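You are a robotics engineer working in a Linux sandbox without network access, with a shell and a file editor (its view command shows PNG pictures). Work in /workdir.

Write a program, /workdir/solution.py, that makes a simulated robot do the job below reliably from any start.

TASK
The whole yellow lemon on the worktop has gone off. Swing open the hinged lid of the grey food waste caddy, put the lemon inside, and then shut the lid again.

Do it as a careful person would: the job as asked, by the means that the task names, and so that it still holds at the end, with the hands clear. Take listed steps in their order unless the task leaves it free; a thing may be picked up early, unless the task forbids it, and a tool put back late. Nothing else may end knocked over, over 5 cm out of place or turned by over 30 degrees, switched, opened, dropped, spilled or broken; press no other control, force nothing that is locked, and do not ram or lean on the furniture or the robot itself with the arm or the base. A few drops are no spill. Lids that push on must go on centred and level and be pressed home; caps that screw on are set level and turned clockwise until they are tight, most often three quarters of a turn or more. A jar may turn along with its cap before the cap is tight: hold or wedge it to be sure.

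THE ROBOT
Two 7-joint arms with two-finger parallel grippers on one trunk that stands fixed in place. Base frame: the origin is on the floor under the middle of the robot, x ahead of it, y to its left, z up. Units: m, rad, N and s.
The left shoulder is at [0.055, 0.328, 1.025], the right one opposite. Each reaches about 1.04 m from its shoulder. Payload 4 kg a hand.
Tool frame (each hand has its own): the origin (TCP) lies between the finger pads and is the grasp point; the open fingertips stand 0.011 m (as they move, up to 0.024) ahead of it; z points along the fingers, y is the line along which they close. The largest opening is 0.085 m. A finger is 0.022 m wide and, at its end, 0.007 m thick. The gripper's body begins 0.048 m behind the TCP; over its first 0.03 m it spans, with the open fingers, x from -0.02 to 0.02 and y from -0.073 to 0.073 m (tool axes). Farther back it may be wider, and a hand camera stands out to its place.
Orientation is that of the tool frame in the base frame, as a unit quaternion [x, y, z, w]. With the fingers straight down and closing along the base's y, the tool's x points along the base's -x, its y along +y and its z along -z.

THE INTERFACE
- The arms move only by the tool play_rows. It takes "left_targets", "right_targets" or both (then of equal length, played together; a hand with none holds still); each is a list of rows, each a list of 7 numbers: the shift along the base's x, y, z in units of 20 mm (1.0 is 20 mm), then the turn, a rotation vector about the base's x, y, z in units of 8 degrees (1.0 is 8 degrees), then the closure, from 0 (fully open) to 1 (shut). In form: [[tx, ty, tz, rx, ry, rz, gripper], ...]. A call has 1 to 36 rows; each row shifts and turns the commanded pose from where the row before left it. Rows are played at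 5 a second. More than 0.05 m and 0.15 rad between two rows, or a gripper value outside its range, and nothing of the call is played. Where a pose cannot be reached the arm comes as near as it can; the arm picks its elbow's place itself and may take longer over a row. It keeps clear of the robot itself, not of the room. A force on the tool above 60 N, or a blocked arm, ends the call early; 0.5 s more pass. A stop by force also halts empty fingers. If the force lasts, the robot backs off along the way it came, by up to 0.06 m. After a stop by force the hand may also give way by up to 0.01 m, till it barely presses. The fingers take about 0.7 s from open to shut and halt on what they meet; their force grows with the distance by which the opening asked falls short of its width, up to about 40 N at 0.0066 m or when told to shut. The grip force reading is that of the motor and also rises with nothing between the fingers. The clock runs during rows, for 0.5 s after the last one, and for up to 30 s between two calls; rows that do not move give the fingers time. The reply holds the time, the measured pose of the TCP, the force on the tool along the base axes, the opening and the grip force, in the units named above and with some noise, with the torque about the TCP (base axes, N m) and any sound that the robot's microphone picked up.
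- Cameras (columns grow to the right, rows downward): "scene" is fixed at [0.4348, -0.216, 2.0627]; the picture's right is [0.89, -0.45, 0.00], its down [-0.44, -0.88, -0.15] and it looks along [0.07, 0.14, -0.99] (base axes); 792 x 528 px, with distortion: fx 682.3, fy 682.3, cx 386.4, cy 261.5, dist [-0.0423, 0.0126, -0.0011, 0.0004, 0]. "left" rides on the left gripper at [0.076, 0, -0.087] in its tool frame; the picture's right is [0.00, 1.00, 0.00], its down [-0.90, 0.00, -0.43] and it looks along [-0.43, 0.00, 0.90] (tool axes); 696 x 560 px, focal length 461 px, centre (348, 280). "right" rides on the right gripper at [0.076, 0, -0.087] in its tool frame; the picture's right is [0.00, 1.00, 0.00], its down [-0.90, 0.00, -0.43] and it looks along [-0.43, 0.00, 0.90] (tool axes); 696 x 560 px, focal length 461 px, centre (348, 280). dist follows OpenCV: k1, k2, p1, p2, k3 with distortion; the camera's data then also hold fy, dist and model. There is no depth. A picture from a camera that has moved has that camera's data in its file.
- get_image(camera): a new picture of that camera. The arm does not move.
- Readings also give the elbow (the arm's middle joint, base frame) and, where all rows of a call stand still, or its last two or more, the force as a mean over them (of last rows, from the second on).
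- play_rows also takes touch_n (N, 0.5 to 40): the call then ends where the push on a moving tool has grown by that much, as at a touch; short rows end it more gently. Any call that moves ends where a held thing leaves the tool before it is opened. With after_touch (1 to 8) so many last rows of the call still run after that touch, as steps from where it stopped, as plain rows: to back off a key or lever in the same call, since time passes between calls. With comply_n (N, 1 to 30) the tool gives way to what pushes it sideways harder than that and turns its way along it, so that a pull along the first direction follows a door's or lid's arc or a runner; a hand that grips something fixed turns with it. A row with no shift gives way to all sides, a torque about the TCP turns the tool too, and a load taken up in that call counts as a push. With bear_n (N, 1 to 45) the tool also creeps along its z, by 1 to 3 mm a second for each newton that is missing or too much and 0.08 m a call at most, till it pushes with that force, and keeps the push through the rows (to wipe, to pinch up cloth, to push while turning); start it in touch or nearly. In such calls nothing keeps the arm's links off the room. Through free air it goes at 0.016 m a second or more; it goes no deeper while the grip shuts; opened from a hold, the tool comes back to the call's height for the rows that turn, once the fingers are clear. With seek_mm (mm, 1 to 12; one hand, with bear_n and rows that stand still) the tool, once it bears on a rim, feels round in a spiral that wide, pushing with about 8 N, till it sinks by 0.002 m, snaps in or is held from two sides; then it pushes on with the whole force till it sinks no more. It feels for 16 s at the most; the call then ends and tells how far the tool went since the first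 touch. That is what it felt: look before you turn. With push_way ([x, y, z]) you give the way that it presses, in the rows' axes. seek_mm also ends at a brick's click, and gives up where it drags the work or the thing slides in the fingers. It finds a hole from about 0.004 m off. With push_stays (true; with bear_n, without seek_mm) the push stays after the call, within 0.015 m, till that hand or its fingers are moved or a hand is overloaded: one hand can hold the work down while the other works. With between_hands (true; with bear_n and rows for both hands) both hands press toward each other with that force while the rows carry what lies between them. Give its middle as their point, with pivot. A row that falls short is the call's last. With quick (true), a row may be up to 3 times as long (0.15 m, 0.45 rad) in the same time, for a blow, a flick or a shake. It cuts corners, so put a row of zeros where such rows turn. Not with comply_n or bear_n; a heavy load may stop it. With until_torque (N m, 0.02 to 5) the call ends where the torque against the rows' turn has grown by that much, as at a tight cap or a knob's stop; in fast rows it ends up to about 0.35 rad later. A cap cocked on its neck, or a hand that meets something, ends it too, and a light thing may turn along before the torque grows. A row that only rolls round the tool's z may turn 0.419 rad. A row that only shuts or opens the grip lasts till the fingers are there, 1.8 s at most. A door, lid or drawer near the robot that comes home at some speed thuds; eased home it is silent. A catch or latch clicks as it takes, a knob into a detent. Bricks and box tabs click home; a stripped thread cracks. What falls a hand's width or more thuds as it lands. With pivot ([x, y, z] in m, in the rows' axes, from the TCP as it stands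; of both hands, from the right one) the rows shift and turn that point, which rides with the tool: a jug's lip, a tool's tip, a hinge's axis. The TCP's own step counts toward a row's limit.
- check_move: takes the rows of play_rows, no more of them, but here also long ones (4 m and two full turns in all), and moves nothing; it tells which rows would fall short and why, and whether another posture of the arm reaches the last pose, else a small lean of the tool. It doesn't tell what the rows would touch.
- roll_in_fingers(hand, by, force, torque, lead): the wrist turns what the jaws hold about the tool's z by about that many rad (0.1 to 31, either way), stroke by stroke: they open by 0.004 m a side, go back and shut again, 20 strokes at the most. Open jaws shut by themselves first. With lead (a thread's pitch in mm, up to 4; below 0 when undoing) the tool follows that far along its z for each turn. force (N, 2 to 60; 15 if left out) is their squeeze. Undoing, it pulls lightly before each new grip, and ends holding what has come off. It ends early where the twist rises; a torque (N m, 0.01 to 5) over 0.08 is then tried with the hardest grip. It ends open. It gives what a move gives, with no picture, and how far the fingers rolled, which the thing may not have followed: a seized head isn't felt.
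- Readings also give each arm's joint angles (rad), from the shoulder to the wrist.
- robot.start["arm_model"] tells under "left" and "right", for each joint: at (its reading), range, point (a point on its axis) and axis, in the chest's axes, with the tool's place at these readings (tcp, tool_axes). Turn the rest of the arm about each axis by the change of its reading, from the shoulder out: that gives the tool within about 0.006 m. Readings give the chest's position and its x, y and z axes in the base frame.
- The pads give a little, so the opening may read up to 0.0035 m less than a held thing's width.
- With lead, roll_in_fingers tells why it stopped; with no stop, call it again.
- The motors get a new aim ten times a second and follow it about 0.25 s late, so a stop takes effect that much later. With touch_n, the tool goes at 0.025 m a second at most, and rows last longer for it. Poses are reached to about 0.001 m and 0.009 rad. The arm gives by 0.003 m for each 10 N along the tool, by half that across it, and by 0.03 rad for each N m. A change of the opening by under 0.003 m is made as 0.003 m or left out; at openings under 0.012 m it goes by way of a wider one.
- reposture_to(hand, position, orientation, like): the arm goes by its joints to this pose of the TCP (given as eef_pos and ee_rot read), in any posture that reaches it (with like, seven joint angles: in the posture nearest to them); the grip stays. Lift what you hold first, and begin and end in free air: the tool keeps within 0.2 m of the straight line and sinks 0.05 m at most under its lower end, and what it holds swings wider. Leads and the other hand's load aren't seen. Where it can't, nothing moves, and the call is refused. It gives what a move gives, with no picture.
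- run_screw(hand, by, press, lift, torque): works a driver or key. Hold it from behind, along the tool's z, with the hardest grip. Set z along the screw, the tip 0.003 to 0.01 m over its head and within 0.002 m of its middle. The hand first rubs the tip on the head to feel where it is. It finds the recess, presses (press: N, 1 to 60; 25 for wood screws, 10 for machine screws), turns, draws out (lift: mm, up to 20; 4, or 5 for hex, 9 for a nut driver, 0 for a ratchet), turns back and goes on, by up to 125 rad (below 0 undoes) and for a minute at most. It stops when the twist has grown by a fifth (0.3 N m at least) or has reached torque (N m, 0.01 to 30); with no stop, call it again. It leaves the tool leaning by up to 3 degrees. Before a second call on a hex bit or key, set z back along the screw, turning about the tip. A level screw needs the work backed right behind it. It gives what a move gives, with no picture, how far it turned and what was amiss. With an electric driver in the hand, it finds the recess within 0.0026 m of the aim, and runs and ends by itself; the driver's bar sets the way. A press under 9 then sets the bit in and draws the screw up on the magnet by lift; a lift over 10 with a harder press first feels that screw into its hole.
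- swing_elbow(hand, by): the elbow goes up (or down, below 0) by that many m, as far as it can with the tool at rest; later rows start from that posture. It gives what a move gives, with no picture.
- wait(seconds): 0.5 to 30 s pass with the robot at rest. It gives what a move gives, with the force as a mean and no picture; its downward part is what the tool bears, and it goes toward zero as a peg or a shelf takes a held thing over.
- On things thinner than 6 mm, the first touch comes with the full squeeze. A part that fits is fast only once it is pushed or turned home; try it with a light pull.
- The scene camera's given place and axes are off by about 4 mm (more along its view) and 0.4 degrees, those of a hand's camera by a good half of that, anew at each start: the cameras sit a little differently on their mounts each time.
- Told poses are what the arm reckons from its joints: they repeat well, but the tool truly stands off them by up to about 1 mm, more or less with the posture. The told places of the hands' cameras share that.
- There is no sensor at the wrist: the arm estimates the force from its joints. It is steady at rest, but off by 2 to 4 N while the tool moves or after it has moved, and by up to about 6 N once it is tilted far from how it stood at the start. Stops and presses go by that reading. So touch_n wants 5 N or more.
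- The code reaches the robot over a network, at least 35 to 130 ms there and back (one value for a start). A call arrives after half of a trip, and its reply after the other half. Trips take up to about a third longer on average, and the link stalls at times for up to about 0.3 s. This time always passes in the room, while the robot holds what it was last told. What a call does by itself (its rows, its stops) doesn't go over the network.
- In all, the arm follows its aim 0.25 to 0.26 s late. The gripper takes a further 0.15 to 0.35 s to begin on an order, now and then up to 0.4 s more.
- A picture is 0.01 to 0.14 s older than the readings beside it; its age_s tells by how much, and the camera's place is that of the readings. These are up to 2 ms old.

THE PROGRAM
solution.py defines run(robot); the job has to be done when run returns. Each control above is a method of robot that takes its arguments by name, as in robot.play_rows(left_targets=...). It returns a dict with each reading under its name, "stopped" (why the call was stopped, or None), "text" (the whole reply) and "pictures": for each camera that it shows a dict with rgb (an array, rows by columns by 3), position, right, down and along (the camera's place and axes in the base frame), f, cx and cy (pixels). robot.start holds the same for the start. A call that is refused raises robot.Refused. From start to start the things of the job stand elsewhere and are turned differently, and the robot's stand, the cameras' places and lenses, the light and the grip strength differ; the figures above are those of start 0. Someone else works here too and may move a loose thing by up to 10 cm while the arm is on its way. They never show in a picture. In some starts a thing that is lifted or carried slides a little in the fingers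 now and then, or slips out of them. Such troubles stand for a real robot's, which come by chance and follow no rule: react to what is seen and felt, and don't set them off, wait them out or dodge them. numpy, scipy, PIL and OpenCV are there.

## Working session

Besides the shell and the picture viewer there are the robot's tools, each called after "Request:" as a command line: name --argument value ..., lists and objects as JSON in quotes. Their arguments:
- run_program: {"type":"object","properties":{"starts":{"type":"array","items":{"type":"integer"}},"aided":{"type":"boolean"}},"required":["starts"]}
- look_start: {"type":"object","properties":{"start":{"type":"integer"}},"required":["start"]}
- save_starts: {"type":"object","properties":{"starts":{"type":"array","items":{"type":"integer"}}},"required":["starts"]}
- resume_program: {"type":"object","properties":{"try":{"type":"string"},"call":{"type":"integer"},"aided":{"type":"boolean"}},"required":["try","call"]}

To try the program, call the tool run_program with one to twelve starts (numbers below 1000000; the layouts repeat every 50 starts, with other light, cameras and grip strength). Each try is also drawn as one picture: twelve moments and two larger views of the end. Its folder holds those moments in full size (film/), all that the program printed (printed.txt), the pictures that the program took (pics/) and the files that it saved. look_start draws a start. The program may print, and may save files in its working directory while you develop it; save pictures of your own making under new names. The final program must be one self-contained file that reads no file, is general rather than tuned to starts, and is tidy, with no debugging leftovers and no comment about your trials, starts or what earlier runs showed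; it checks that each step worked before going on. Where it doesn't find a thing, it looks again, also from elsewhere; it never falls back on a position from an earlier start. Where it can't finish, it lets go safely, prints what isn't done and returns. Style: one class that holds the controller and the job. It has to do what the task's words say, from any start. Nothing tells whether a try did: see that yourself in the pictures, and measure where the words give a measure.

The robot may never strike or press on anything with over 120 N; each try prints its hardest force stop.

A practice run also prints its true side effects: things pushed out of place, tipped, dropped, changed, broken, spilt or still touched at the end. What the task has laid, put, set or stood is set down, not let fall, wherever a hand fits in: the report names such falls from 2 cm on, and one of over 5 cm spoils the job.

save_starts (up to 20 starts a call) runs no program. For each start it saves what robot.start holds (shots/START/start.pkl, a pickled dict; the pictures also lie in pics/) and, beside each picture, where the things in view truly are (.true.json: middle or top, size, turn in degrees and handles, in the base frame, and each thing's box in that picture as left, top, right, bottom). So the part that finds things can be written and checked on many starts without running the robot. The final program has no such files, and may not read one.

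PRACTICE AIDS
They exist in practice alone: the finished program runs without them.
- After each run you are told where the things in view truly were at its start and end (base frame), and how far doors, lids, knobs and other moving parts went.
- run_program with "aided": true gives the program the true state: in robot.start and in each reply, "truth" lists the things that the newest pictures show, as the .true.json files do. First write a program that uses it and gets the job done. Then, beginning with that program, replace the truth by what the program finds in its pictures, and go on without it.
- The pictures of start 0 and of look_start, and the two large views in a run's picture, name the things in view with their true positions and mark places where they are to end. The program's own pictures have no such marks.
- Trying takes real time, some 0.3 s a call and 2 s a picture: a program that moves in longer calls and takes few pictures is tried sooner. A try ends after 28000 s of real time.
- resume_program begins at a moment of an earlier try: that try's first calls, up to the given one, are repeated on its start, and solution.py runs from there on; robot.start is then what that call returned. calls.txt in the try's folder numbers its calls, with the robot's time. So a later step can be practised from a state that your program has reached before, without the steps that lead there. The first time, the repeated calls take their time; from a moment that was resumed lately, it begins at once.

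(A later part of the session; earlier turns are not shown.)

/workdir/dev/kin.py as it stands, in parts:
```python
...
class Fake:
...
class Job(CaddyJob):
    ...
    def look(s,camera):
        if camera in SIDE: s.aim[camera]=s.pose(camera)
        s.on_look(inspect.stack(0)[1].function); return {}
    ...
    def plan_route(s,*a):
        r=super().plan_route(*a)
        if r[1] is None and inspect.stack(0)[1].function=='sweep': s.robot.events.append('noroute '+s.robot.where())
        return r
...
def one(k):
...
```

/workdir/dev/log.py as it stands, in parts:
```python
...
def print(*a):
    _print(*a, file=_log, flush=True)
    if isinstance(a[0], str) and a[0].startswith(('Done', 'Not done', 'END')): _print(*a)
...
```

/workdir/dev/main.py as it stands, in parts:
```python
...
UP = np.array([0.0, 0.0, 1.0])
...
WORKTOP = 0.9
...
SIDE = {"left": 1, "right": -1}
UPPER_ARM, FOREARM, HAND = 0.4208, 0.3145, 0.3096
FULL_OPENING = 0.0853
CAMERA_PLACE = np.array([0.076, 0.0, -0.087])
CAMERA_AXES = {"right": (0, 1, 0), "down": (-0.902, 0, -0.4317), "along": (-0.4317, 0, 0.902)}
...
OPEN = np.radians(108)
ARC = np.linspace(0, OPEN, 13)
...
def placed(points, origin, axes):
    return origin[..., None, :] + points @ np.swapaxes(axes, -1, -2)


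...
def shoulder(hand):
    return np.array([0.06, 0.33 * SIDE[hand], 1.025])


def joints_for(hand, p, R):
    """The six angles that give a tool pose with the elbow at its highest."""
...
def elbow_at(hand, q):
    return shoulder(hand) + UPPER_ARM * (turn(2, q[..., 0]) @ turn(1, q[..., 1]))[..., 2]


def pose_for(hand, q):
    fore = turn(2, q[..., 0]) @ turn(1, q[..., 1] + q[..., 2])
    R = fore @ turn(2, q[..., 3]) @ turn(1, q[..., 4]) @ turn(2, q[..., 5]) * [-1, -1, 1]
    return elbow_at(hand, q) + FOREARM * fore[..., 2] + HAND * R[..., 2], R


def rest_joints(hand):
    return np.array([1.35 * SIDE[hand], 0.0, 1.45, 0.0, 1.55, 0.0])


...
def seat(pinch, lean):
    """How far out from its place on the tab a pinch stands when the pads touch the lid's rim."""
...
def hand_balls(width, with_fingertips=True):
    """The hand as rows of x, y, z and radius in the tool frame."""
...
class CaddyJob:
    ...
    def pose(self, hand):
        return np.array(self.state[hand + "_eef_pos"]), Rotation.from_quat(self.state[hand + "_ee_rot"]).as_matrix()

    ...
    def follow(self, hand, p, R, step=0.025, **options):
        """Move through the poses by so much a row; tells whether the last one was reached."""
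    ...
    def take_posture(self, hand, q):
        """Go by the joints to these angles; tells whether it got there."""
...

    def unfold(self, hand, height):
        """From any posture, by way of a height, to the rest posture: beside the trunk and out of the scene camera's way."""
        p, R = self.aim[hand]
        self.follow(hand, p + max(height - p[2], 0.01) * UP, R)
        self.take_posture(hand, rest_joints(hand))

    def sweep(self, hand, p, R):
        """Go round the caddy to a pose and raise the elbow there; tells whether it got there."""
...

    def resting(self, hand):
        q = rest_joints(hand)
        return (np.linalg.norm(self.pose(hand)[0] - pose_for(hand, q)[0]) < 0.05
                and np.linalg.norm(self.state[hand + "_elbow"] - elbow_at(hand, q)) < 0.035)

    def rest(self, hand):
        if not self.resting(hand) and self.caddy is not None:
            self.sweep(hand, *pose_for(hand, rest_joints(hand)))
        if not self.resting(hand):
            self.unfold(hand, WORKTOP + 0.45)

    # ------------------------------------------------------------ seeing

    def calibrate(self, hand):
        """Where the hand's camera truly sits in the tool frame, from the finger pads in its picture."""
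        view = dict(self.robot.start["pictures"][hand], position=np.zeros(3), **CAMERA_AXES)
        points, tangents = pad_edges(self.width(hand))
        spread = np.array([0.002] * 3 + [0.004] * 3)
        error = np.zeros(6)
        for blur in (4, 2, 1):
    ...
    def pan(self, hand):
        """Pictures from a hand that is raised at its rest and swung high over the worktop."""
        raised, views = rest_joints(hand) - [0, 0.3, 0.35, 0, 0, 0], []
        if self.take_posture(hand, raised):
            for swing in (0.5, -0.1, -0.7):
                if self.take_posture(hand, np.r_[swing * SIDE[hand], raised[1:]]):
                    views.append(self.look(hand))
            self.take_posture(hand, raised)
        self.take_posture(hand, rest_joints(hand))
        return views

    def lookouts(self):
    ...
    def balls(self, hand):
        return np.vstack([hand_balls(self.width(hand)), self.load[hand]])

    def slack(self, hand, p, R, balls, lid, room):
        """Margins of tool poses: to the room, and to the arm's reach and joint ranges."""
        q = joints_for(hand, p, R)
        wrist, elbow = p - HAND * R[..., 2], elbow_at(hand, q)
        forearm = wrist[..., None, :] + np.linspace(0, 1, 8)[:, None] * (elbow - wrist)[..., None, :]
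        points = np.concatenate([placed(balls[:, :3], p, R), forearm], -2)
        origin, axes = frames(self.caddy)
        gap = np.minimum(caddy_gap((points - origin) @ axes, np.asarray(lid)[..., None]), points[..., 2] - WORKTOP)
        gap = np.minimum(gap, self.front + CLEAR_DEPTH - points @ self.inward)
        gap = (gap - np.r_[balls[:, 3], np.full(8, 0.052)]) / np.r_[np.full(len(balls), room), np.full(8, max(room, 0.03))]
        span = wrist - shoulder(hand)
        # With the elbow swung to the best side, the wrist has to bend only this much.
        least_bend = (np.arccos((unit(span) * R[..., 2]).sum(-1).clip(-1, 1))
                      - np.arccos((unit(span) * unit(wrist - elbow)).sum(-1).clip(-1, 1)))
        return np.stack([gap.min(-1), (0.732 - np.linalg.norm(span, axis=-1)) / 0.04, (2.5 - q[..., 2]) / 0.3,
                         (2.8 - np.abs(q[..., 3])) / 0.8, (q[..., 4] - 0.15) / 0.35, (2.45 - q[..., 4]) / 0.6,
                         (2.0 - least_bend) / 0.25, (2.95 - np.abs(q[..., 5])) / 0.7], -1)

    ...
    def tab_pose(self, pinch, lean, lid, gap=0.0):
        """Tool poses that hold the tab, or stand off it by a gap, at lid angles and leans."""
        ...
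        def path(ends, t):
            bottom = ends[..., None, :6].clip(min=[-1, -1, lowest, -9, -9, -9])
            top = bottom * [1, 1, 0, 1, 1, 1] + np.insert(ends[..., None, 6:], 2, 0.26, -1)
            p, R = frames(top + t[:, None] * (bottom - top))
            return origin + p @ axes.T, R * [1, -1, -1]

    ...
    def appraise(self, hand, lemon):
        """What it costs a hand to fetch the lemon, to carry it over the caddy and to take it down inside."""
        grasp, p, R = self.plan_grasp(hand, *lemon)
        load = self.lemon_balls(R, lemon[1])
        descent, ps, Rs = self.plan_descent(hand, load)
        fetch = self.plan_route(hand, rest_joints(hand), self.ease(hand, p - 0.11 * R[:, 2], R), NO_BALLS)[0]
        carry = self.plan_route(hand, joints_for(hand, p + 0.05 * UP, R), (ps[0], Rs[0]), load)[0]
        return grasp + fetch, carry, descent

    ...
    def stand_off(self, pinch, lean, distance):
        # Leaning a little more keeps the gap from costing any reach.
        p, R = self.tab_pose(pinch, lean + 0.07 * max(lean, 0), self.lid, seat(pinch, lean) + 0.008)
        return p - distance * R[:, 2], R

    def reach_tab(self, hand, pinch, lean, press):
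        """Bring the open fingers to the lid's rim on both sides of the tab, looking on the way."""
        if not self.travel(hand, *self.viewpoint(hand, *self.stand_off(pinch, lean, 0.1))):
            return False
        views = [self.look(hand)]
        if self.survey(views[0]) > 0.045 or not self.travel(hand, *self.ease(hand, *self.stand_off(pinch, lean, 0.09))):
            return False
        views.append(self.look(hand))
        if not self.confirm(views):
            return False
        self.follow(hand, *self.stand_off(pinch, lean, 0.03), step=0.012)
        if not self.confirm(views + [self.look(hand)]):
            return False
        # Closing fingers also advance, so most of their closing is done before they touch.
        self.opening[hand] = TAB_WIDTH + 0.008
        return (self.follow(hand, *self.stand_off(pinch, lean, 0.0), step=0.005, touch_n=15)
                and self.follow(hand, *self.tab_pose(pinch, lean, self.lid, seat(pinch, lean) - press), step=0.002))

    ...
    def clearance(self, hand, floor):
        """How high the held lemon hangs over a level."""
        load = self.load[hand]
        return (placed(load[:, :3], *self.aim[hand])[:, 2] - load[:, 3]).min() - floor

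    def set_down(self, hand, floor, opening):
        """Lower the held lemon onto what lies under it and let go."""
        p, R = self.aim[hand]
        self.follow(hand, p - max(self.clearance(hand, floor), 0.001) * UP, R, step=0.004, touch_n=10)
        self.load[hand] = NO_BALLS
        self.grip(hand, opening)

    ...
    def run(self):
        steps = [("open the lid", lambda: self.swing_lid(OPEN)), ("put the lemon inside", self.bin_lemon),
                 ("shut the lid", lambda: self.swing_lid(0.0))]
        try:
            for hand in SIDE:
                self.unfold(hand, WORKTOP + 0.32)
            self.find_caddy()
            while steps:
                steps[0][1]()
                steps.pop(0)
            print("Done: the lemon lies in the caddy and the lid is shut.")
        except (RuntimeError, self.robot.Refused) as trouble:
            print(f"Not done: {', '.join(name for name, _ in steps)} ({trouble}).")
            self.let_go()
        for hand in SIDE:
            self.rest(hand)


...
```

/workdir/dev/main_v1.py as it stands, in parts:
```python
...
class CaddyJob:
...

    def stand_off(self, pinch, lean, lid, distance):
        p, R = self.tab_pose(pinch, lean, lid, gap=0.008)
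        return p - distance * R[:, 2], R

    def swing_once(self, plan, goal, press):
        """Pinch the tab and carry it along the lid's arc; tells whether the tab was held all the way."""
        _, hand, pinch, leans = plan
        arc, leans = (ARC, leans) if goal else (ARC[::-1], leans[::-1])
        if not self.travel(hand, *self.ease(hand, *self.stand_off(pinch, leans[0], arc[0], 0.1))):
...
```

```bash
cd /workdir && python - <<'E'
s=open('dev/main.py').read()
def rep(a,b):
    global s
    assert s.count(a)==1,(s.count(a),a)
    s=s.replace(a,b)
rep('''def rest_joints(hand):
    return np.array([1.35 * SIDE[hand], 0.0, 1.45, 0.0, 1.55, 0.0])
''','''def rest_joints(hand, swing=1.35):
    return np.array([swing * SIDE[hand], 0.0, 1.45, 0.0, 1.55, 0.0])
''')
rep('''FULL_OPENING = 0.0853
''','''RAISE = np.array([0, -0.3, -0.35, 0, 0, 0])  # lifts a resting hand well above the open lid
FULL_OPENING = 0.0853
''')
rep('''    def unfold(self, hand, height):
        """From any posture, by way of a height, to the rest posture: beside the trunk and out of the scene camera's way."""
        p, R = self.aim[hand]
        self.follow(hand, p + max(height - p[2], 0.01) * UP, R)
        self.take_posture(hand, rest_joints(hand))
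''','''    def unfold(self, hand, height, q):
        """From any posture, by way of a height, to these joint angles; tells whether it got there."""
        p, R = self.aim[hand]
        self.follow(hand, p + max(height - p[2], 0.01) * UP, R)
        return self.take_posture(hand, q)
''')
a=s.index('    def resting(self, hand):'); b=s.index('    # ------------------------------------------------------------ seeing')
s=s[:a]+'''    def parking(self, hand):
        """The rest posture: beside the trunk, out of the scene camera's way and swung back clear of the lid's whole arc."""
        for swing in (1.35, 1.6, 1.85, 2.1):
            q = rest_joints(hand, swing)
            if self.caddy is None or self.slack(hand, *pose_for(hand, q), self.balls(hand), ARC, 0.1)[:, 0].min() >= 1:
                break
        return q

    def stands_at(self, hand, q):
        return (np.linalg.norm(self.pose(hand)[0] - pose_for(hand, q)[0]) < 0.05
                and np.linalg.norm(self.state[hand + "_elbow"] - elbow_at(hand, q)) < 0.035)

    def rest(self, hand):
        q = self.parking(hand)
        if not self.stands_at(hand, q) and self.caddy is not None:
            self.sweep(hand, *pose_for(hand, q))
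        if not self.stands_at(hand, q) and self.unfold(hand, WORKTOP + 0.47, q + RAISE):
            self.take_posture(hand, q)

'''+s[b:]
rep('''        raised, views = rest_joints(hand) - [0, 0.3, 0.35, 0, 0, 0], []
        if self.take_posture(hand, raised):
            for swing in (0.5, -0.1, -0.7):
                if self.take_posture(hand, np.r_[swing * SIDE[hand], raised[1:]]):
                    views.append(self.look(hand))
            self.take_posture(hand, raised)
        self.take_posture(hand, rest_joints(hand))
        return views
''','''        q, views = self.parking(hand), []
        if self.take_posture(hand, q + RAISE):
            for swing in (0.5, -0.1, -0.7):
                if self.take_posture(hand, rest_joints(hand, swing) + RAISE):
                    views.append(self.look(hand))
            self.take_posture(hand, q + RAISE)
        self.take_posture(hand, q)
        return views
''')
rep('''        forearm = wrist[..., None, :] + np.linspace(0, 1, 8)[:, None] * (elbow - wrist)[..., None, :]
        points = np.concatenate([placed(balls[:, :3], p, R), forearm], -2)
''','''        forearm = wrist[..., None, :] + np.linspace(0, 1, 8)[:, None] * (elbow - wrist)[..., None, :]
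        upper_arm = shoulder(hand) + np.linspace(0.5, 0.875, 4)[:, None] * (elbow - shoulder(hand))[..., None, :]
        points = np.concatenate([placed(balls[:, :3], p, R), forearm, upper_arm], -2)
''')
rep('''np.full(8, 0.052)]) / np.r_[np.full(len(balls), room), np.full(8, max(room, 0.03))]''','''np.full(12, 0.052)]) / np.r_[np.full(len(balls), room), np.full(12, max(room, 0.03))]''')
rep('''self.plan_route(hand, rest_joints(hand), self.ease''','''self.plan_route(hand, self.parking(hand), self.ease''')
rep('''                self.unfold(hand, WORKTOP + 0.32)
''','''                self.unfold(hand, WORKTOP + 0.32, rest_joints(hand))
''')
rep('''self.slack(hand, *pose_for(hand, q), self.balls(hand), ARC, 0.1)[:, 0].min() >= 1:''','''all(self.slack(hand, p, R, self.balls(hand), lid, 0.1)[0] >= 1 for lid in ARC[::3]):''')
rep('''            q = rest_joints(hand, swing)
            if self.caddy''','''            q = rest_joints(hand, swing)
            p, R = pose_for(hand, q)
            if self.caddy''')
open('dev/main.py','w').write(s)
E
python - <<'E'
import sys; sys.path.insert(0,'/workdir/dev')
from kin import *
for n,(c,inw,f,l,a) in enumerate(L):
    j=Job(Fake(c,(l,a))); j.caddy=c; j.inward,j.front=inw,f
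    g=[j.slack(h,*pose_for(h,rest_joints(h)),j.balls(h),OPEN,.1)[0] for h in SIDE]
    q=[j.parking(h)[0] for h in SIDE]
    if min(g)<1.5 or abs(q[1])>1.4 or q[0]>1.4: print(n,np.array(g),q)
print(pose_for('right',rest_joints('right')+RAISE)[0], pose_for('right',rest_joints('right',1.85))[0])
E
export OMP_NUM_THREADS=1 OPENBLAS_NUM_THREADS=1; time python dev/kin.py 100 160 real 7 2>&1 | cut -c1-420
```

```text
7 [2.63 0.67] [np.float64(1.35), np.float64(-1.6)]
[ 0.13 -0.64  1.43] [-0.04 -0.67  1.18]
runs 60 not done 0 with hits 0
real	4m54.756s
user	7m53.491s
sys	1m45.975s
```

```bash
cd /workdir && export OMP_NUM_THREADS=1 OPENBLAS_NUM_THREADS=1 MALLOC_MMAP_THRESHOLD_=1000000000 MALLOC_TRIM_THRESHOLD_=1000000000; cp dev/main.py dev/main_v7.py; (python dev/kin.py 1000 1400 real > dev/k_real.txt 2>&1; python dev/kin.py 2000 2300 random > dev/k_rand.txt 2>&1); cut -c1-400 dev/k_real.txt dev/k_rand.txt
```

```text
Still running in the background as job /tmp/bash_jobs.1000/2ccf8adad481 (pid 8784).
```

```bash
cd /workdir; cut -c1-400 dev/k_real.txt
```

```text
1017 L17 lemon caddy [ 0.64 -0.15]  -12 lemon [0.62 0.31]   {'l hand follow<set_down<put_in<bin_lemon': -9, 'l hand grip<set_down<put_in<bin_lemon': -9}
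1018 L18 lemon caddy [ 0.61 -0.2 ]  -75 lemon [0.71 0.09]   {'l hand follow<set_down<put_in<bin_lemon': -5, 'l hand grip<set_down<put_in<bin_lemon': -5}
1026 L26 caddy caddy [ 0.66 -0.27]   -7 lemon [0.59 0.04]   {'r fore follow<set_down<put_in<bin_lemon': -27, 'r hand follow<set_down<put_in<bin_lemon': -3, 'r hand grip<set_down<put_in<bin_lemon': -3, 'r fore grip<set_down<put_in<bin_lemon': -27, 'r fore follow<put_in<bin_lemon': -20}
1047 L47 caddy caddy [ 0.58 -0.44]   -6 lemon [ 0.56 -0.04]   {'r fore follow<set_down<put_in<bin_lemon': -6, 'r fore grip<set_down<put_in<bin_lemon': -6}
1053 L3 caddy caddy [ 0.66 -0.25] -153 lemon [0.71 0.25]   {'l hand follow<set_down<put_in<bin_lemon': -2, 'l hand grip<set_down<put_in<bin_lemon': -2}
1078 L28 lemon caddy [ 0.67 -0.29]   26 lemon [0.64 0.35]   {'l hand follow<set_down<put_in<bin_lemon': -13, 'l hand grip<set_down<put_in<bin_lemon': -13, 'l hand follow<put_in<bin_lemon': -6}
1081 L31 caddy caddy [0.74 0.04]   61 lemon [0.78 0.4 ]  {'reach follow<back_off<swing_once<swing_lid': 1} 
1086 L36 lemon caddy [ 0.67 -0.26] -135 lemon [0.62 0.25]   {'l hand follow<set_down<put_in<bin_lemon': -17, 'l hand grip<set_down<put_in<bin_lemon': -17, 'l hand follow<put_in<bin_lemon': -8}
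1097 L47 caddy caddy [ 0.6  -0.34]    3 lemon [ 0.56 -0.04]   {'r fore follow<set_down<put_in<bin_lemon': -9, 'r hand follow<set_down<put_in<bin_lemon': -4, 'r hand grip<set_down<put_in<bin_lemon': -4, 'r fore grip<set_down<put_in<bin_lemon': -9, 'r fore follow<put_in<bin_lemon': -2}
1103 L3 caddy caddy [ 0.64 -0.28] -163 lemon [0.71 0.25]   {'l hand follow<set_down<put_in<bin_lemon': -3, 'l hand grip<set_down<put_in<bin_lemon': -3}
1117 L17 lemon caddy [ 0.64 -0.15]  -12 lemon [0.62 0.31]   {'l hand follow<set_down<put_in<bin_lemon': -6, 'l hand grip<set_down<put_in<bin_lemon': -6}
1118 L18 lemon caddy [ 0.61 -0.2 ]  -75 lemon [0.71 0.09]   {'l hand follow<set_down<put_in<bin_lemon': -7, 'l hand grip<set_down<put_in<bin_lemon': -7}
1124 L24 lemon caddy [ 0.66 -0.24] -129 lemon [0.67 0.41]   {'l hand follow<set_down<put_in<bin_lemon': -4, 'l hand grip<set_down<put_in<bin_lemon': -4}
1126 L26 caddy caddy [ 0.64 -0.21]   -1 lemon [0.59 0.04]   {'l hand follow<set_down<put_in<bin_lemon': -2, 'l hand grip<set_down<put_in<bin_lemon': -2}
1153 L3 caddy caddy [ 0.66 -0.28] -154 lemon [0.71 0.25]   {'l hand follow<set_down<put_in<bin_lemon': -9, 'l hand grip<set_down<put_in<bin_lemon': -9, 'l hand follow<put_in<bin_lemon': -2}
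1167 L17 caddy caddy [ 0.65 -0.06]  -14 lemon [0.62 0.31]   {'l hand follow<set_down<put_in<bin_lemon': -15, 'l hand grip<set_down<put_in<bin_lemon': -15, 'l hand follow<put_in<bin_lemon': -10}
1168 L18 caddy caddy [ 0.66 -0.19]  -67 lemon [0.71 0.09]   {'l hand follow<set_down<put_in<bin_lemon': -13, 'l hand grip<set_down<put_in<bin_lemon': -13, 'l hand follow<put_in<bin_lemon': -4}
1176 L26 caddy caddy [ 0.7  -0.16]    7 lemon [0.59 0.04]   {'l hand follow<set_down<put_in<bin_lemon': -5, 'l hand grip<set_down<put_in<bin_lemon': -5}
1184 L34 caddy caddy [ 0.61 -0.33]  163 lemon [0.69 0.41]   {'l hand follow<set_down<put_in<bin_lemon': -11, 'l hand grip<set_down<put_in<bin_lemon': -11, 'l hand follow<put_in<bin_lemon': -6}
1197 L47 caddy caddy [ 0.6  -0.39]    7 lemon [ 0.56 -0.04]   {'r fore follow<set_down<put_in<bin_lemon': -4, 'r fore grip<set_down<put_in<bin_lemon': -4}
1217 L17 caddy caddy [ 0.64 -0.25]  -11 lemon [0.62 0.31]   {'r hand follow<set_down<put_in<bin_lemon': -4, 'r hand grip<set_down<put_in<bin_lemon': -4}
1226 L26 caddy caddy [ 0.68 -0.27]   -8 lemon [0.59 0.04]   {'r hand follow<set_down<put_in<bin_lemon': -19, 'r fore follow<set_down<put_in<bin_lemon': -10, 'r hand grip<set_down<put_in<bin_lemon': -19, 'r fore grip<set_down<put_in<bin_lemon': -10, 'r hand follow<put_in<bin_lemon': -12, 'r fore follow<put_in<bin_lemon': -7}
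1228 L28 lemon caddy [ 0.67 -0.29]   26 lemon [0.64 0.35]   {'l hand follow<set_down<put_in<bin_lemon': -14, 'l hand grip<set_down<put_in<bin_lemon': -14, 'l hand follow<put_in<bin_lemon': -7}
1231 L31 caddy caddy [0.74 0.07]   72 lemon [0.78 0.4 ]  {'reach follow<back_off<swing_once<swing_lid': 1} 
1249 L49 caddy caddy [ 0.6  -0.28]  -78 lemon [0.59 0.35]   {'l hand follow<set_down<put_in<bin_lemon': -15, 'l hand grip<set_down<put_in<bin_lemon': -15, 'l hand follow<put_in<bin_lemon': -7}
1267 L17 caddy caddy [ 0.68 -0.19]   -8 lemon [0.62 0.31]   {'r hand follow<set_down<put_in<bin_lemon': -8, 'r hand grip<set_down<put_in<bin_lemon': -8}
1268 L18 lemon caddy [ 0.61 -0.2 ]  -75 lemon [0.71 0.09]   {'l hand follow<set_down<put_in<bin_lemon': -5, 'l hand grip<set_down<put_in<bin_lemon': -5}
1273 L23 lemon caddy [ 0.71 -0.22] -155 lemon [0.74 0.39]   {'l hand follow<set_down<put_in<bin_lemon': -4, 'l hand grip<set_down<put_in<bin_lemon': -4}
1278 L28 lemon caddy [ 0.67 -0.29]   26 lemon [0.64 0.35]   {'l hand follow<set_down<put_in<bin_lemon': -14, 'l hand grip<set_down<put_in<bin_lemon': -14, 'l hand follow<put_in<bin_lemon': -6}
1281 L31 caddy caddy [0.75 0.09]   70 lemon [0.78 0.4 ] Not done: open the lid, put the lemon inside, shut the lid (the lid's tab can't be held). {'reach follow<reach_tab<swing_once<swing_lid': 7, 'reach follow<back_off<swing_once<swing_lid': 7} 
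1288 L38 caddy caddy [ 0.72 -0.22]  -53 lemon [ 0.69 -0.05]   {'r hand follow<pick_lemon<bin_lemon': -7, 'r hand follow<sweep<travel<put_in': -3}
```

```bash
cd /workdir; cat dev/k_real.txt dev/k_rand.txt | python -c "
import sys,re
for l in sys.stdin:
    l=re.sub(r\"'[lr] \w+ (follow|grip)<(set_down<)?put_in<bin_lemon': -\d+,? ?\",'',l)
    if not l.strip().endswith('  {}'): print(l.strip()[:420])
"
```

```text
1081 L31 caddy caddy [0.74 0.04]   61 lemon [0.78 0.4 ]  {'reach follow<back_off<swing_once<swing_lid': 1}
1231 L31 caddy caddy [0.74 0.07]   72 lemon [0.78 0.4 ]  {'reach follow<back_off<swing_once<swing_lid': 1}
1281 L31 caddy caddy [0.75 0.09]   70 lemon [0.78 0.4 ] Not done: open the lid, put the lemon inside, shut the lid (the lid's tab can't be held). {'reach follow<reach_tab<swing_once<swing_lid': 7, 'reach follow<back_off<swing_once<swing_lid': 7}
1288 L38 caddy caddy [ 0.72 -0.22]  -53 lemon [ 0.69 -0.05]   {'r hand follow<pick_lemon<bin_lemon': -7, 'r hand follow<sweep<travel<put_in': -3}
1303 L3 caddy caddy [ 0.64 -0.16] -160 lemon [0.71 0.25]  {'reach follow<reach_tab<swing_once<swing_lid': 4, 'reach follow<back_off<swing_once<swing_lid': 4}
runs 400 not done 1 with hits 39
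2077 L27 lemon caddy [ 0.7  -0.31]  -96 lemon [0.71 0.05]  {'reach follow<reach_tab<swing_once<swing_lid': 1, 'reach follow<back_off<swing_once<swing_lid': 1}
2108 L8 lemon caddy [ 0.73 -0.27]    9 lemon [0.63 0.1 ] Not done: put the lemon inside, shut the lid (the lemon can't be brought into the caddy).
```

```bash
cd /workdir && export OMP_NUM_THREADS=1 OPENBLAS_NUM_THREADS=1; cat > dev/k1.py <<'E'
import sys; sys.path.insert(0,'/workdir/dev')
import kin
from kin import *
k=int(sys.argv[1]); sys.argv=['','','',sys.argv[2]]
old=Job.swing_once
def so(s,plan,goal,press):
    c,h,pinch,leans=plan; lean=leans[0] if goal else leans[-1]
    sp=lambda p,R: np.linalg.norm(p-HAND*R[:,2]-shoulder(h))
    print('plan %.1f'%c,h,np.array(pinch),np.degrees(leans[::4]),'goal %.1f'%goal,'span tab %.4f'%sp(*s.tab_pose(pinch,lean,s.lid,seat(pinch,lean))),'so0 %.4f so3 %.4f'%(sp(*s.stand_off(pinch,lean,0)),sp(*s.stand_off(pinch,lean,.03))),joints_for(h,*s.stand_off(pinch,lean,.03)),file=sys.stderr)
    return old(s,plan,goal,press)
Job.swing_once=so
print(one(k))
E
python dev/k1.py 1281 real; python dev/k1.py 1303 real; python dev/k1.py 2077 random; python dev/k1.py 1231 real
```

```text
(False, False, "1281 L31 caddy caddy [0.75 0.09]   70 lemon [0.78 0.4 ] Not done: open the lid, put the lemon inside, shut the lid (the lid's tab can't be held). {'reach follow<reach_tab<swing_once<swing_lid': 7, 'reach follow<back_off<swing_once<swing_lid': 7} ")
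(True, False, "1303 L3 caddy caddy [ 0.64 -0.16] -160 lemon [0.71 0.25]  {'reach follow<reach_tab<swing_once<swing_lid': 4, 'reach follow<back_off<swing_once<swing_lid': 4} ")
(True, False, "2077 L27 lemon caddy [ 0.7  -0.31]  -96 lemon [0.71 0.05]  {'reach follow<reach_tab<swing_once<swing_lid': 1, 'reach follow<back_off<swing_once<swing_lid': 1} ")
(True, False, "1231 L31 caddy caddy [0.74 0.07]   72 lemon [0.78 0.4 ]  {'reach follow<back_off<swing_once<swing_lid': 1} ")plan 4.0 right [-0.01 -0.12  1.  ] [35. 20. 10.  5.] goal 1.9 span tab 0.7137 so0 0.7080 so3 0.7049 [ 0.48  0.81  0.58  0.32  1.17 -0.69]
plan 20.3 right [-0.01 -0.24  1.  ] [42.5 25.  12.5 10. ] goal 1.9 span tab 0.7468 so0 0.7400 so3 0.7295 [ 0.53  1.03  0.25  0.3   1.09 -0.63]
plan 20.3 right [-0.01 -0.24  1.  ] [42.5 25.  12.5 10. ] goal 1.9 span tab 0.7468 so0 0.7400 so3 0.7295 [ 0.53  1.03  0.25  0.3   1.09 -0.63]
plan 20.3 right [-0.01 -0.24  1.  ] [42.5 25.  12.5 10. ] goal 1.9 span tab 0.7468 so0 0.7400 so3 0.7295 [ 0.53  1.03  0.25  0.3   1.09 -0.63]
plan 20.3 right [-0.01 -0.24  1.  ] [42.5 25.  12.5 10. ] goal 1.9 span tab 0.7468 so0 0.7400 so3 0.7295 [ 0.53  1.03  0.25  0.3   1.09 -0.63]
plan 20.3 right [-0.01 -0.24  1.  ] [42.5 25.  12.5 10. ] goal 1.9 span tab 0.7468 so0 0.7400 so3 0.7295 [ 0.53  1.03  0.25  0.3   1.09 -0.63]
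plan 20.3 right [-0.01 -0.24  1.  ] [42.5 25.  12.5 10. ] goal 1.9 span tab 0.7468 so0 0.7400 so3 0.7295 [ 0.53  1.03  0.25  0.3   1.09 -0.63]
plan 20.3 right [-0.01 -0.24  1.  ] [42.5 25.  12.5 10. ] goal 1.9 span tab 0.7468 so0 0.7400 so3 0.7295 [ 0.53  1.03  0.25  0.3   1.09 -0.63]
plan 1.7 right [ 0.01  0.   -1.  ] [ -60.  -100.  -137.5 -170. ] goal 1.9 span tab 0.3123 so0 0.3081 so3 0.3076 [-0.28 -0.23  2.33  1.39  0.61 -1.76]
plan 2.4 left [0.01 0.   1.  ] [ -90. -135. -175. -200.] goal 1.9 span tab 0.6616 so0 0.6621 so3 0.6652 [-1.36  1.08  0.89  1.52  1.69  1.17]
plan 2.4 left [0.01 0.   1.  ] [ -90. -135. -175. -200.] goal 0.0 span tab 0.7317 so0 0.7350 so3 0.7264 [-0.95  1.08  0.31  1.56  1.29  1.74]
plan 2.4 left [0.01 0.   1.  ] [ -90. -135. -175. -200.] goal 0.0 span tab 0.7317 so0 0.7350 so3 0.7264 [-0.95  1.08  0.31  1.56  1.29  1.74]
plan 2.4 left [ 0.01  0.   -1.  ] [ -90. -135. -175. -200.] goal 0.0 span tab 0.7317 so0 0.7350 so3 0.7264 [-0.95  1.08  0.31  1.56  1.29 -1.4 ]
plan 2.4 left [ 0.01  0.   -1.  ] [ -90. -135. -175. -200.] goal 0.0 span tab 0.7317 so0 0.7350 so3 0.7264 [-0.95  1.08  0.31  1.56  1.29 -1.4 ]
plan 3.8 right [ 0.01  0.   -1.  ] [ -52.5  -90.  -130.  -167.5] goal 0.0 span tab 0.6411 so0 0.6479 so3 0.6392 [ 0.27  0.37  1.05  0.1   0.69 -0.11]
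plan 2.4 right [0.01 0.   1.  ] [ -90. -145. -170. -195.] goal 1.9 span tab 0.7168 so0 0.7205 so3 0.7352 [-0.64  1.45  0.03  1.62  2.1   1.67]
plan 2.4 right [0.01 0.   1.  ] [ -90. -145. -170. -195.] goal 0.0 span tab 0.6904 so0 0.6932 so3 0.6976 [-0.27  0.88  0.65  1.52  1.73  1.61]
plan 4.0 right [-0.01 -0.12  1.  ] [35. 20. 10.  5.] goal 1.9 span tab 0.7137 so0 0.7080 so3 0.7049 [ 0.48  0.81  0.58  0.32  1.17 -0.69]
plan 11.0 right [-0.01 -0.24  1.  ] [42.5 22.5 12.5 12.5] goal 1.9 span tab 0.7326 so0 0.7258 so3 0.7158 [ 0.51  0.93  0.47  0.35  1.   -0.71]
plan 11.0 right [-0.01 -0.24  1.  ] [42.5 22.5 12.5 12.5] goal 0.0 span tab 0.4854 so0 0.4861 so3 0.4681 [ 0.    0.66  1.79  2.35  1.65 -2.44]
```

```bash
cd /workdir && python - <<'E'
s=open('dev/main.py').read()
def rep(a,b):
    global s
    assert s.count(a)==1,(s.count(a),a)
    s=s.replace(a,b)
rep('''        """Lower the held lemon onto what lies under it and let go."""
        p, R = self.aim[hand]
        self.follow(hand, p - max(self.clearance(hand, floor), 0.001) * UP, R, step=0.004, touch_n=10)
''','''        """Lower the held lemon onto what lies under it, as far as the arm fits, and let go."""
        p, R = self.aim[hand]
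        lower = p - np.linspace(0.001, max(self.clearance(hand, floor), 0.001), 20)[:, None] * UP
        fits = self.slack(hand, lower[1:], R, hand_balls(opening), self.lid, 0.03)[:, 0] > -0.25
        self.follow(hand, lower[fits.cumprod().sum()], R, step=0.004, touch_n=10)
''')
rep('''                    q = joints_for(hand, p, R)
                    # A rolled''','''                    for end in (0, -1):
                        # The fingers come and go a little way out from the tab, which must be in reach too.
                        near, turned = self.tab_pose(pinch, leans + 0.07 * leans.clip(min=0), ARC[end], gaps + 0.008)
                        near = near - np.array([0, 0.03])[:, None, None] * turned[..., 2]
                        costs[end] -= 60 * self.slack(hand, near, turned, balls, ARC[end], 0.01)[..., 1].min(0).clip(max=0)
                    q = joints_for(hand, p, R)
                    # A rolled''')
open('dev/main.py','w').write(s)
E
sed -n '/def plan_swings/,/def plan_grasp/p' dev/main.py; sed -n '/def stand_off/,/def reach_tab/p' dev/main.py; tail -5 dev/k_rand.txt | cut -c1-200
```

```text
    def plan_swings(self):
        """Ways to swing the lid, the best first: cost, hand, pinch and the lean at each angle of the arc."""
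        balls, plans = hand_balls(0.075, with_fingertips=False), []
        for hand in SIDE:
            for across, roll, (low, high), (shut_low, shut_high) in PINCHES:
                for flip in (1, -1):
                    pinch = across, np.radians(roll), flip
                    degrees = np.arange(low, high + 1, 2.5)
                    leans = np.radians(degrees)
                    gaps = seat(pinch, leans).clip(min=0)
                    p, R = self.tab_pose(pinch, leans, ARC[:, None], gaps)
                    costs = penalty(self.slack(hand, p, R, balls, ARC[:, None], 0.01)) + (gaps / 0.003) ** 2
                    costs[0, (degrees < shut_low) | (degrees > shut_high)] = np.inf
                    for end in (0, -1):
                        # The fingers come and go a little way out from the tab, which must be in reach too.
                        near, turned = self.tab_pose(pinch, leans + 0.07 * leans.clip(min=0), ARC[end], gaps + 0.008)
                        near = near - np.array([0, 0.03])[:, None, None] * turned[..., 2]
                        costs[end] -= 60 * self.slack(hand, near, turned, balls, ARC[end], 0.01)[..., 1].min(0).clip(max=0)
                    q = joints_for(hand, p, R)
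                    # A rolled pinch creeps along the pads when it pivots on the tab.
                    pivoting = 2 * (leans - leans[:, None]) ** 2 + 0.3 * abs(roll) * np.abs(leans - leans[:, None])
                    total, trail = costs[0], []
                    for k in range(1, len(ARC)):
                        ways = total[:, None] + ((q[k] - q[k - 1][:, None]) ** 2).sum(-1) + pivoting
                        trail.append(ways.argmin(0))
                        total = ways.min(0) + costs[k]
                    picks = [total.argmin()]
                    for before in reversed(trail):
                        picks.append(before[picks[-1]])
                    plans.append((total.min() + 0.05 * abs(roll), hand, pinch, leans[picks[::-1]]))
        return sorted(plans, key=lambda plan: plan[0])

    def plan_grasp(self, hand, centre, heading, like=None):
    def stand_off(self, pinch, lean, distance):
        # Leaning a little more keeps the gap from costing any reach.
        p, R = self.tab_pose(pinch, lean + 0.07 * max(lean, 0), self.lid, seat(pinch, lean) + 0.008)
        return p - distance * R[:, 2], R

    def reach_tab(self, hand, pinch, lean, press):
2246 L46 caddy caddy [ 0.69 -0.14]  -27 lemon [ 0.85 -0.01]  {'reach follow<pick_lemon<bin_lemon': 3} {'r hand follow<pick_lemon<bin_lemon': -44, 'r fore follow<pick_lemon<bin_lemon': -52, 'r hand gri
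2249 L49 caddy caddy [ 0.69 -0.27]  -94 lemon [0.55 0.34]  {'reach follow<back_off<swing_once<swing_lid': 1} 
2272 L22 caddy caddy [0.59 0.06]   73 lemon [0.67 0.4 ]  {'reach follow<back_off<swing_once<swing_lid': 1} 
2276 L26 caddy caddy [ 0.7  -0.28]   -6 lemon [0.58 0.07]   {'r hand follow<set_down<put_in<bin_lemon': -26, 'r fore follow<set_down<put_in<bin_lemon': -9, 'r hand grip<set_down<put_in<bin_lemon': -26
2282 L32 caddy caddy [0.58 0.01]  -69 lemon [0.7  0.21]  {'reach follow<reach_tab<swing_once<swing_lid': 1, 'reach follow<back_off<swing_once<swing_lid': 1} 
```

```bash
cd /workdir && python - <<'E'
s=open('dev/main.py').read()
def rep(a,b,n=1):
    global s
    assert s.count(a)==n,(s.count(a),a)
    s=s.replace(a,b)
rep('''                    for end in (0, -1):
                        # The fingers come and go a little way out from the tab, which must be in reach too.
                        near, turned = self.tab_pose(pinch, leans + 0.07 * leans.clip(min=0), ARC[end], gaps + 0.008)
                        near = near - np.array([0, 0.03])[:, None, None] * turned[..., 2]
                        costs[end] -= 60 * self.slack(hand, near, turned, balls, ARC[end], 0.01)[..., 1].min(0).clip(max=0)
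''','''                    # The poses by which the fingers come and go must be in reach too.
                    for end, distance in ((0, 0.0), (0, 0.03), (-1, 0.0), (-1, 0.03)):
                        reach = self.slack(hand, *self.stand_off(pinch, leans, ARC[end], distance), balls, ARC[end], 0.01)[:, 1]
                        costs[end] += 40 * (-reach).clip(min=0)
''')
a='''    def stand_off(self, pinch, lean, distance):
        # Leaning a little more keeps the gap from costing any reach.
        p, R = self.tab_pose(pinch, lean + 0.07 * max(lean, 0), self.lid, seat(pinch, lean) + 0.008)
        return p - distance * R[:, 2], R

'''
rep(a,'')
rep('''    def plan_swings(self):
''','''    def stand_off(self, pinch, lean, lid, distance):
        """Tool poses just outside the lid's rim and a distance short of the tab."""
        # Leaning a little more keeps the gap from costing any reach.
        p, R = self.tab_pose(pinch, lean + 0.07 * np.maximum(lean, 0), lid, seat(pinch, lean) + 0.008)
        return p - distance * R[..., 2], R

    def plan_swings(self):
''')
rep('self.stand_off(pinch, lean, 0.','self.stand_off(pinch, lean, self.lid, 0.',4)
open('dev/main.py','w').write(s)
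E
sleep 100; cat dev/k_rand.txt | python -c "
import sys,re
for l in sys.stdin:
    l=re.sub(r\"'[lr] \w+ (follow|grip)<(set_down<)?put_in<bin_lemon': -\d+,? ?\",'',l)
    if not l.strip().endswith('  {}'): print(l.strip()[:520])
"
```

```text
2077 L27 lemon caddy [ 0.7  -0.31]  -96 lemon [0.71 0.05]  {'reach follow<reach_tab<swing_once<swing_lid': 1, 'reach follow<back_off<swing_once<swing_lid': 1}
2108 L8 lemon caddy [ 0.73 -0.27]    9 lemon [0.63 0.1 ] Not done: put the lemon inside, shut the lid (the lemon can't be brought into the caddy).
2183 L33 caddy caddy [ 0.71 -0.34]  -98 lemon [0.61 0.05] Not done: open the lid, put the lemon inside, shut the lid (the lid's tab can't be held). {'reach follow<reach_tab<swing_once<swing_lid': 14, 'reach follow<back_off<swing_once<swing_lid': 7}
2184 L34 caddy caddy [ 0.62 -0.3 ] -100 lemon [0.6  0.44]  {'reach follow<back_off<swing_once<swing_lid': 1}
2206 L6 caddy caddy [ 0.64 -0.3 ]   93 lemon [0.71 0.06]  {'reach follow<back_off<swing_once<swing_lid': 1}
2246 L46 caddy caddy [ 0.69 -0.14]  -27 lemon [ 0.85 -0.01]  {'reach follow<pick_lemon<bin_lemon': 3} {'r hand follow<pick_lemon<bin_lemon': -44, 'r fore follow<pick_lemon<bin_lemon': -52, 'r hand grip<pick_lemon<bin_lemon': -22, 'r fore grip<pick_lemon<bin_lemon': -46, 'r hand follow<sweep<travel<put_in': -17, 'r fore follow<sweep<travel<put_in': -51}
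2249 L49 caddy caddy [ 0.69 -0.27]  -94 lemon [0.55 0.34]  {'reach follow<back_off<swing_once<swing_lid': 1}
2272 L22 caddy caddy [0.59 0.06]   73 lemon [0.67 0.4 ]  {'reach follow<back_off<swing_once<swing_lid': 1}
2282 L32 caddy caddy [0.58 0.01]  -69 lemon [0.7  0.21]  {'reach follow<reach_tab<swing_once<swing_lid': 1, 'reach follow<back_off<swing_once<swing_lid': 1}
2283 L33 lemon caddy [ 0.68 -0.35]    5 lemon [0.62 0.02] Not done: put the lemon inside, shut the lid (the lemon can't be brought into the caddy).
2288 L38 caddy caddy [ 0.7  -0.31]  -30 lemon [ 0.75 -0.09]  {'reach follow<pick_lemon<bin_lemon': 1}
runs 300 not done 3 with hits 34
```

```bash
cd /workdir && export OMP_NUM_THREADS=1 OPENBLAS_NUM_THREADS=1; cat > dev/k2.py <<'E'
import sys; sys.path.insert(0,'/workdir/dev')
import kin
from kin import *
k=int(sys.argv[1]); sys.argv=['','','',sys.argv[2]]
def wrap(name,f):
    old=getattr(Job,name)
    def new(s,*a,**k):
        r=old(s,*a,**k); print(name,f(s,a,r),file=sys.stderr); return r
    setattr(Job,name,new)
wrap('appraise',lambda s,a,r:(a[0],a[1][0],np.array(r)))
wrap('plan_relay',lambda s,a,r:(a[0],round(r[0],1),r[1]))
wrap('choose_hand',lambda s,a,r:r)
wrap('pick_lemon',lambda s,a,r:r)
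wrap('put_in',lambda s,a,r:r)
print(one(k))
E
python dev/k2.py 2246 random 2>&1 | cut -c1-300 & python dev/k2.py 2288 random > dev/o.txt 2>&1; wait; cut -c1-300 dev/o.txt
```

```text
appraise ('left', array([ 0.85, -0.01,  0.93]), array([45.6 ,  2.57, 10.  ]))
appraise ('right', array([ 0.85, -0.01,  0.93]), array([43.7 , 17.07,  0.13]))
appraise ('right', array([ 0.76, -0.09,  0.93]), array([9.06, 8.09, 0.1 ]))
plan_relay ('left', np.float64(inf), array([ 0.76, -0.09,  0.93]))
appraise ('left', array([ 0.8 , -0.05,  0.93]), array([ 3.09,  4.75, 13.65]))
plan_relay ('right', np.float64(71.3), array([ 0.8 , -0.05,  0.93]))
choose_hand ('left', False)
pick_lemon False
appraise ('left', array([ 0.85, -0.01,  0.93]), array([45.68,  3.09, 24.22]))
appraise ('right', array([ 0.85, -0.01,  0.93]), array([44.68, 17.43,  0.07]))
appraise ('right', array([ 0.76, -0.09,  0.93]), array([9.13, 8.07, 0.09]))
plan_relay ('left', np.float64(inf), array([ 0.76, -0.09,  0.93]))
appraise ('left', array([ 0.8 , -0.05,  0.93]), array([ 3.02,  3.79, 10.62]))
plan_relay ('right', np.float64(68.5), array([ 0.8 , -0.05,  0.93]))
choose_hand ('right', False)
pick_lemon True
put_in True
(True, True, "2246 L46 caddy caddy [ 0.69 -0.14]  -27 lemon [ 0.85 -0.01]  {'reach follow<pick_lemon<bin_lemon': 3} {'r hand follow<pick_lemon<bin_lemon': -44, 'r fore follow<pick_lemon<bin_lemon': -52, 'r hand grip<pick_lemon<bin_lemon': -22, 'r fore grip<pick_lemon<bin_lemon': -46, 'r hand follow<
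appraise ('left', array([ 0.75, -0.09,  0.93]), array([ 2.47,  1.44, 33.82]))
appraise ('right', array([ 0.75, -0.09,  0.93]), array([4.87, 2.51, 0.3 ]))
appraise ('right', array([ 0.75, -0.09,  0.93]), array([0.48, 0.73, 0.25]))
plan_relay ('left', np.float64(2.3), array([ 0.75, -0.09,  0.93]))
choose_hand ('right', False)
pick_lemon True
put_in True
(True, False, "2288 L38 caddy caddy [ 0.7  -0.31]  -30 lemon [ 0.75 -0.09]  {'reach follow<pick_lemon<bin_lemon': 1} ")
```

```bash
cd /workdir; ls; ls dev; wc -l dev/main.py; diff dev/main.py solution.py | head -50
```

```text
dev
pics
runs
shots
solution.py
start0
D.pkl
base.py
blind.py
c1.py
cf.py
col.py
diag.py
ev.py
ev2.py
fake.py
fault.py
fc.py
geo.py
h1.py
k1.py
k2.py
k_rand.txt
k_real.txt
kin.py
lay.py
layouts.pkl
log.py
ls.py
ls2.pkl
ls2.py
ls3.py
ls4.py
m0.png
main.py
main_v1.py
main_v2.py
main_v3.py
main_v4.py
main_v5.py
main_v6.py
main_v6a.py
main_v7.py
mont.py
o.txt
p1.py
p2.py
p3.py
p4.py
p5.py
p6.py
r1.py
r2.py
r3.py
r4.py
r5.py
relay.py
see.py
stuck.py
t1.py
t2.py
tab.py
tp.py
tune.py
v1.py
v2.py
v3.py
v4.py
vis0.py
vis1.py
z.png
zoom.py
1070 dev/main.py
13d12
< RAISE = np.array([0, -0.3, -0.35, 0, 0, 0])  # lifts a resting hand well above the open lid
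131,132c130,131
< def rest_joints(hand, swing=1.35):
<     return np.array([swing * SIDE[hand], 0.0, 1.45, 0.0, 1.55, 0.0])
---
> def rest_joints(hand):
>     return np.array([1.35 * SIDE[hand], 0.0, 1.45, 0.0, 1.55, 0.0])
489,490c488,489
<     def unfold(self, hand, height, q):
<         """From any posture, by way of a height, to these joint angles; tells whether it got there."""
---
>     def unfold(self, hand, height):
>         """From any posture, by way of a height, to the rest posture: beside the trunk and out of the scene camera's way."""
493c492
<         return self.take_posture(hand, q)
---
>         self.take_posture(hand, rest_joints(hand))
516,525c515,516
<     def parking(self, hand):
<         """The rest posture: beside the trunk, out of the scene camera's way and swung back clear of the lid's whole arc."""
<         for swing in (1.35, 1.6, 1.85, 2.1):
<             q = rest_joints(hand, swing)
<             p, R = pose_for(hand, q)
<             if self.caddy is None or all(self.slack(hand, p, R, self.balls(hand), lid, 0.1)[0] >= 1 for lid in ARC[::3]):
<                 break
<         return q
< 
<     def stands_at(self, hand, q):
---
>     def resting(self, hand):
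>         q = rest_joints(hand)
530,534c521,524
<         q = self.parking(hand)
<         if not self.stands_at(hand, q) and self.caddy is not None:
<             self.sweep(hand, *pose_for(hand, q))
<         if not self.stands_at(hand, q) and self.unfold(hand, WORKTOP + 0.47, q + RAISE):
<             self.take_posture(hand, q)
---
>         if not self.resting(hand) and self.caddy is not None:
>             self.sweep(hand, *pose_for(hand, rest_joints(hand)))
>         if not self.resting(hand):
>             self.unfold(hand, WORKTOP + 0.45)
568,569c558,559
<         q, views = self.parking(hand), []
<         if self.take_posture(hand, q + RAISE):
---
>         raised, views = rest_joints(hand) - [0, 0.3, 0.35, 0, 0, 0], []
>         if self.take_posture(hand, raised):
571c561
```

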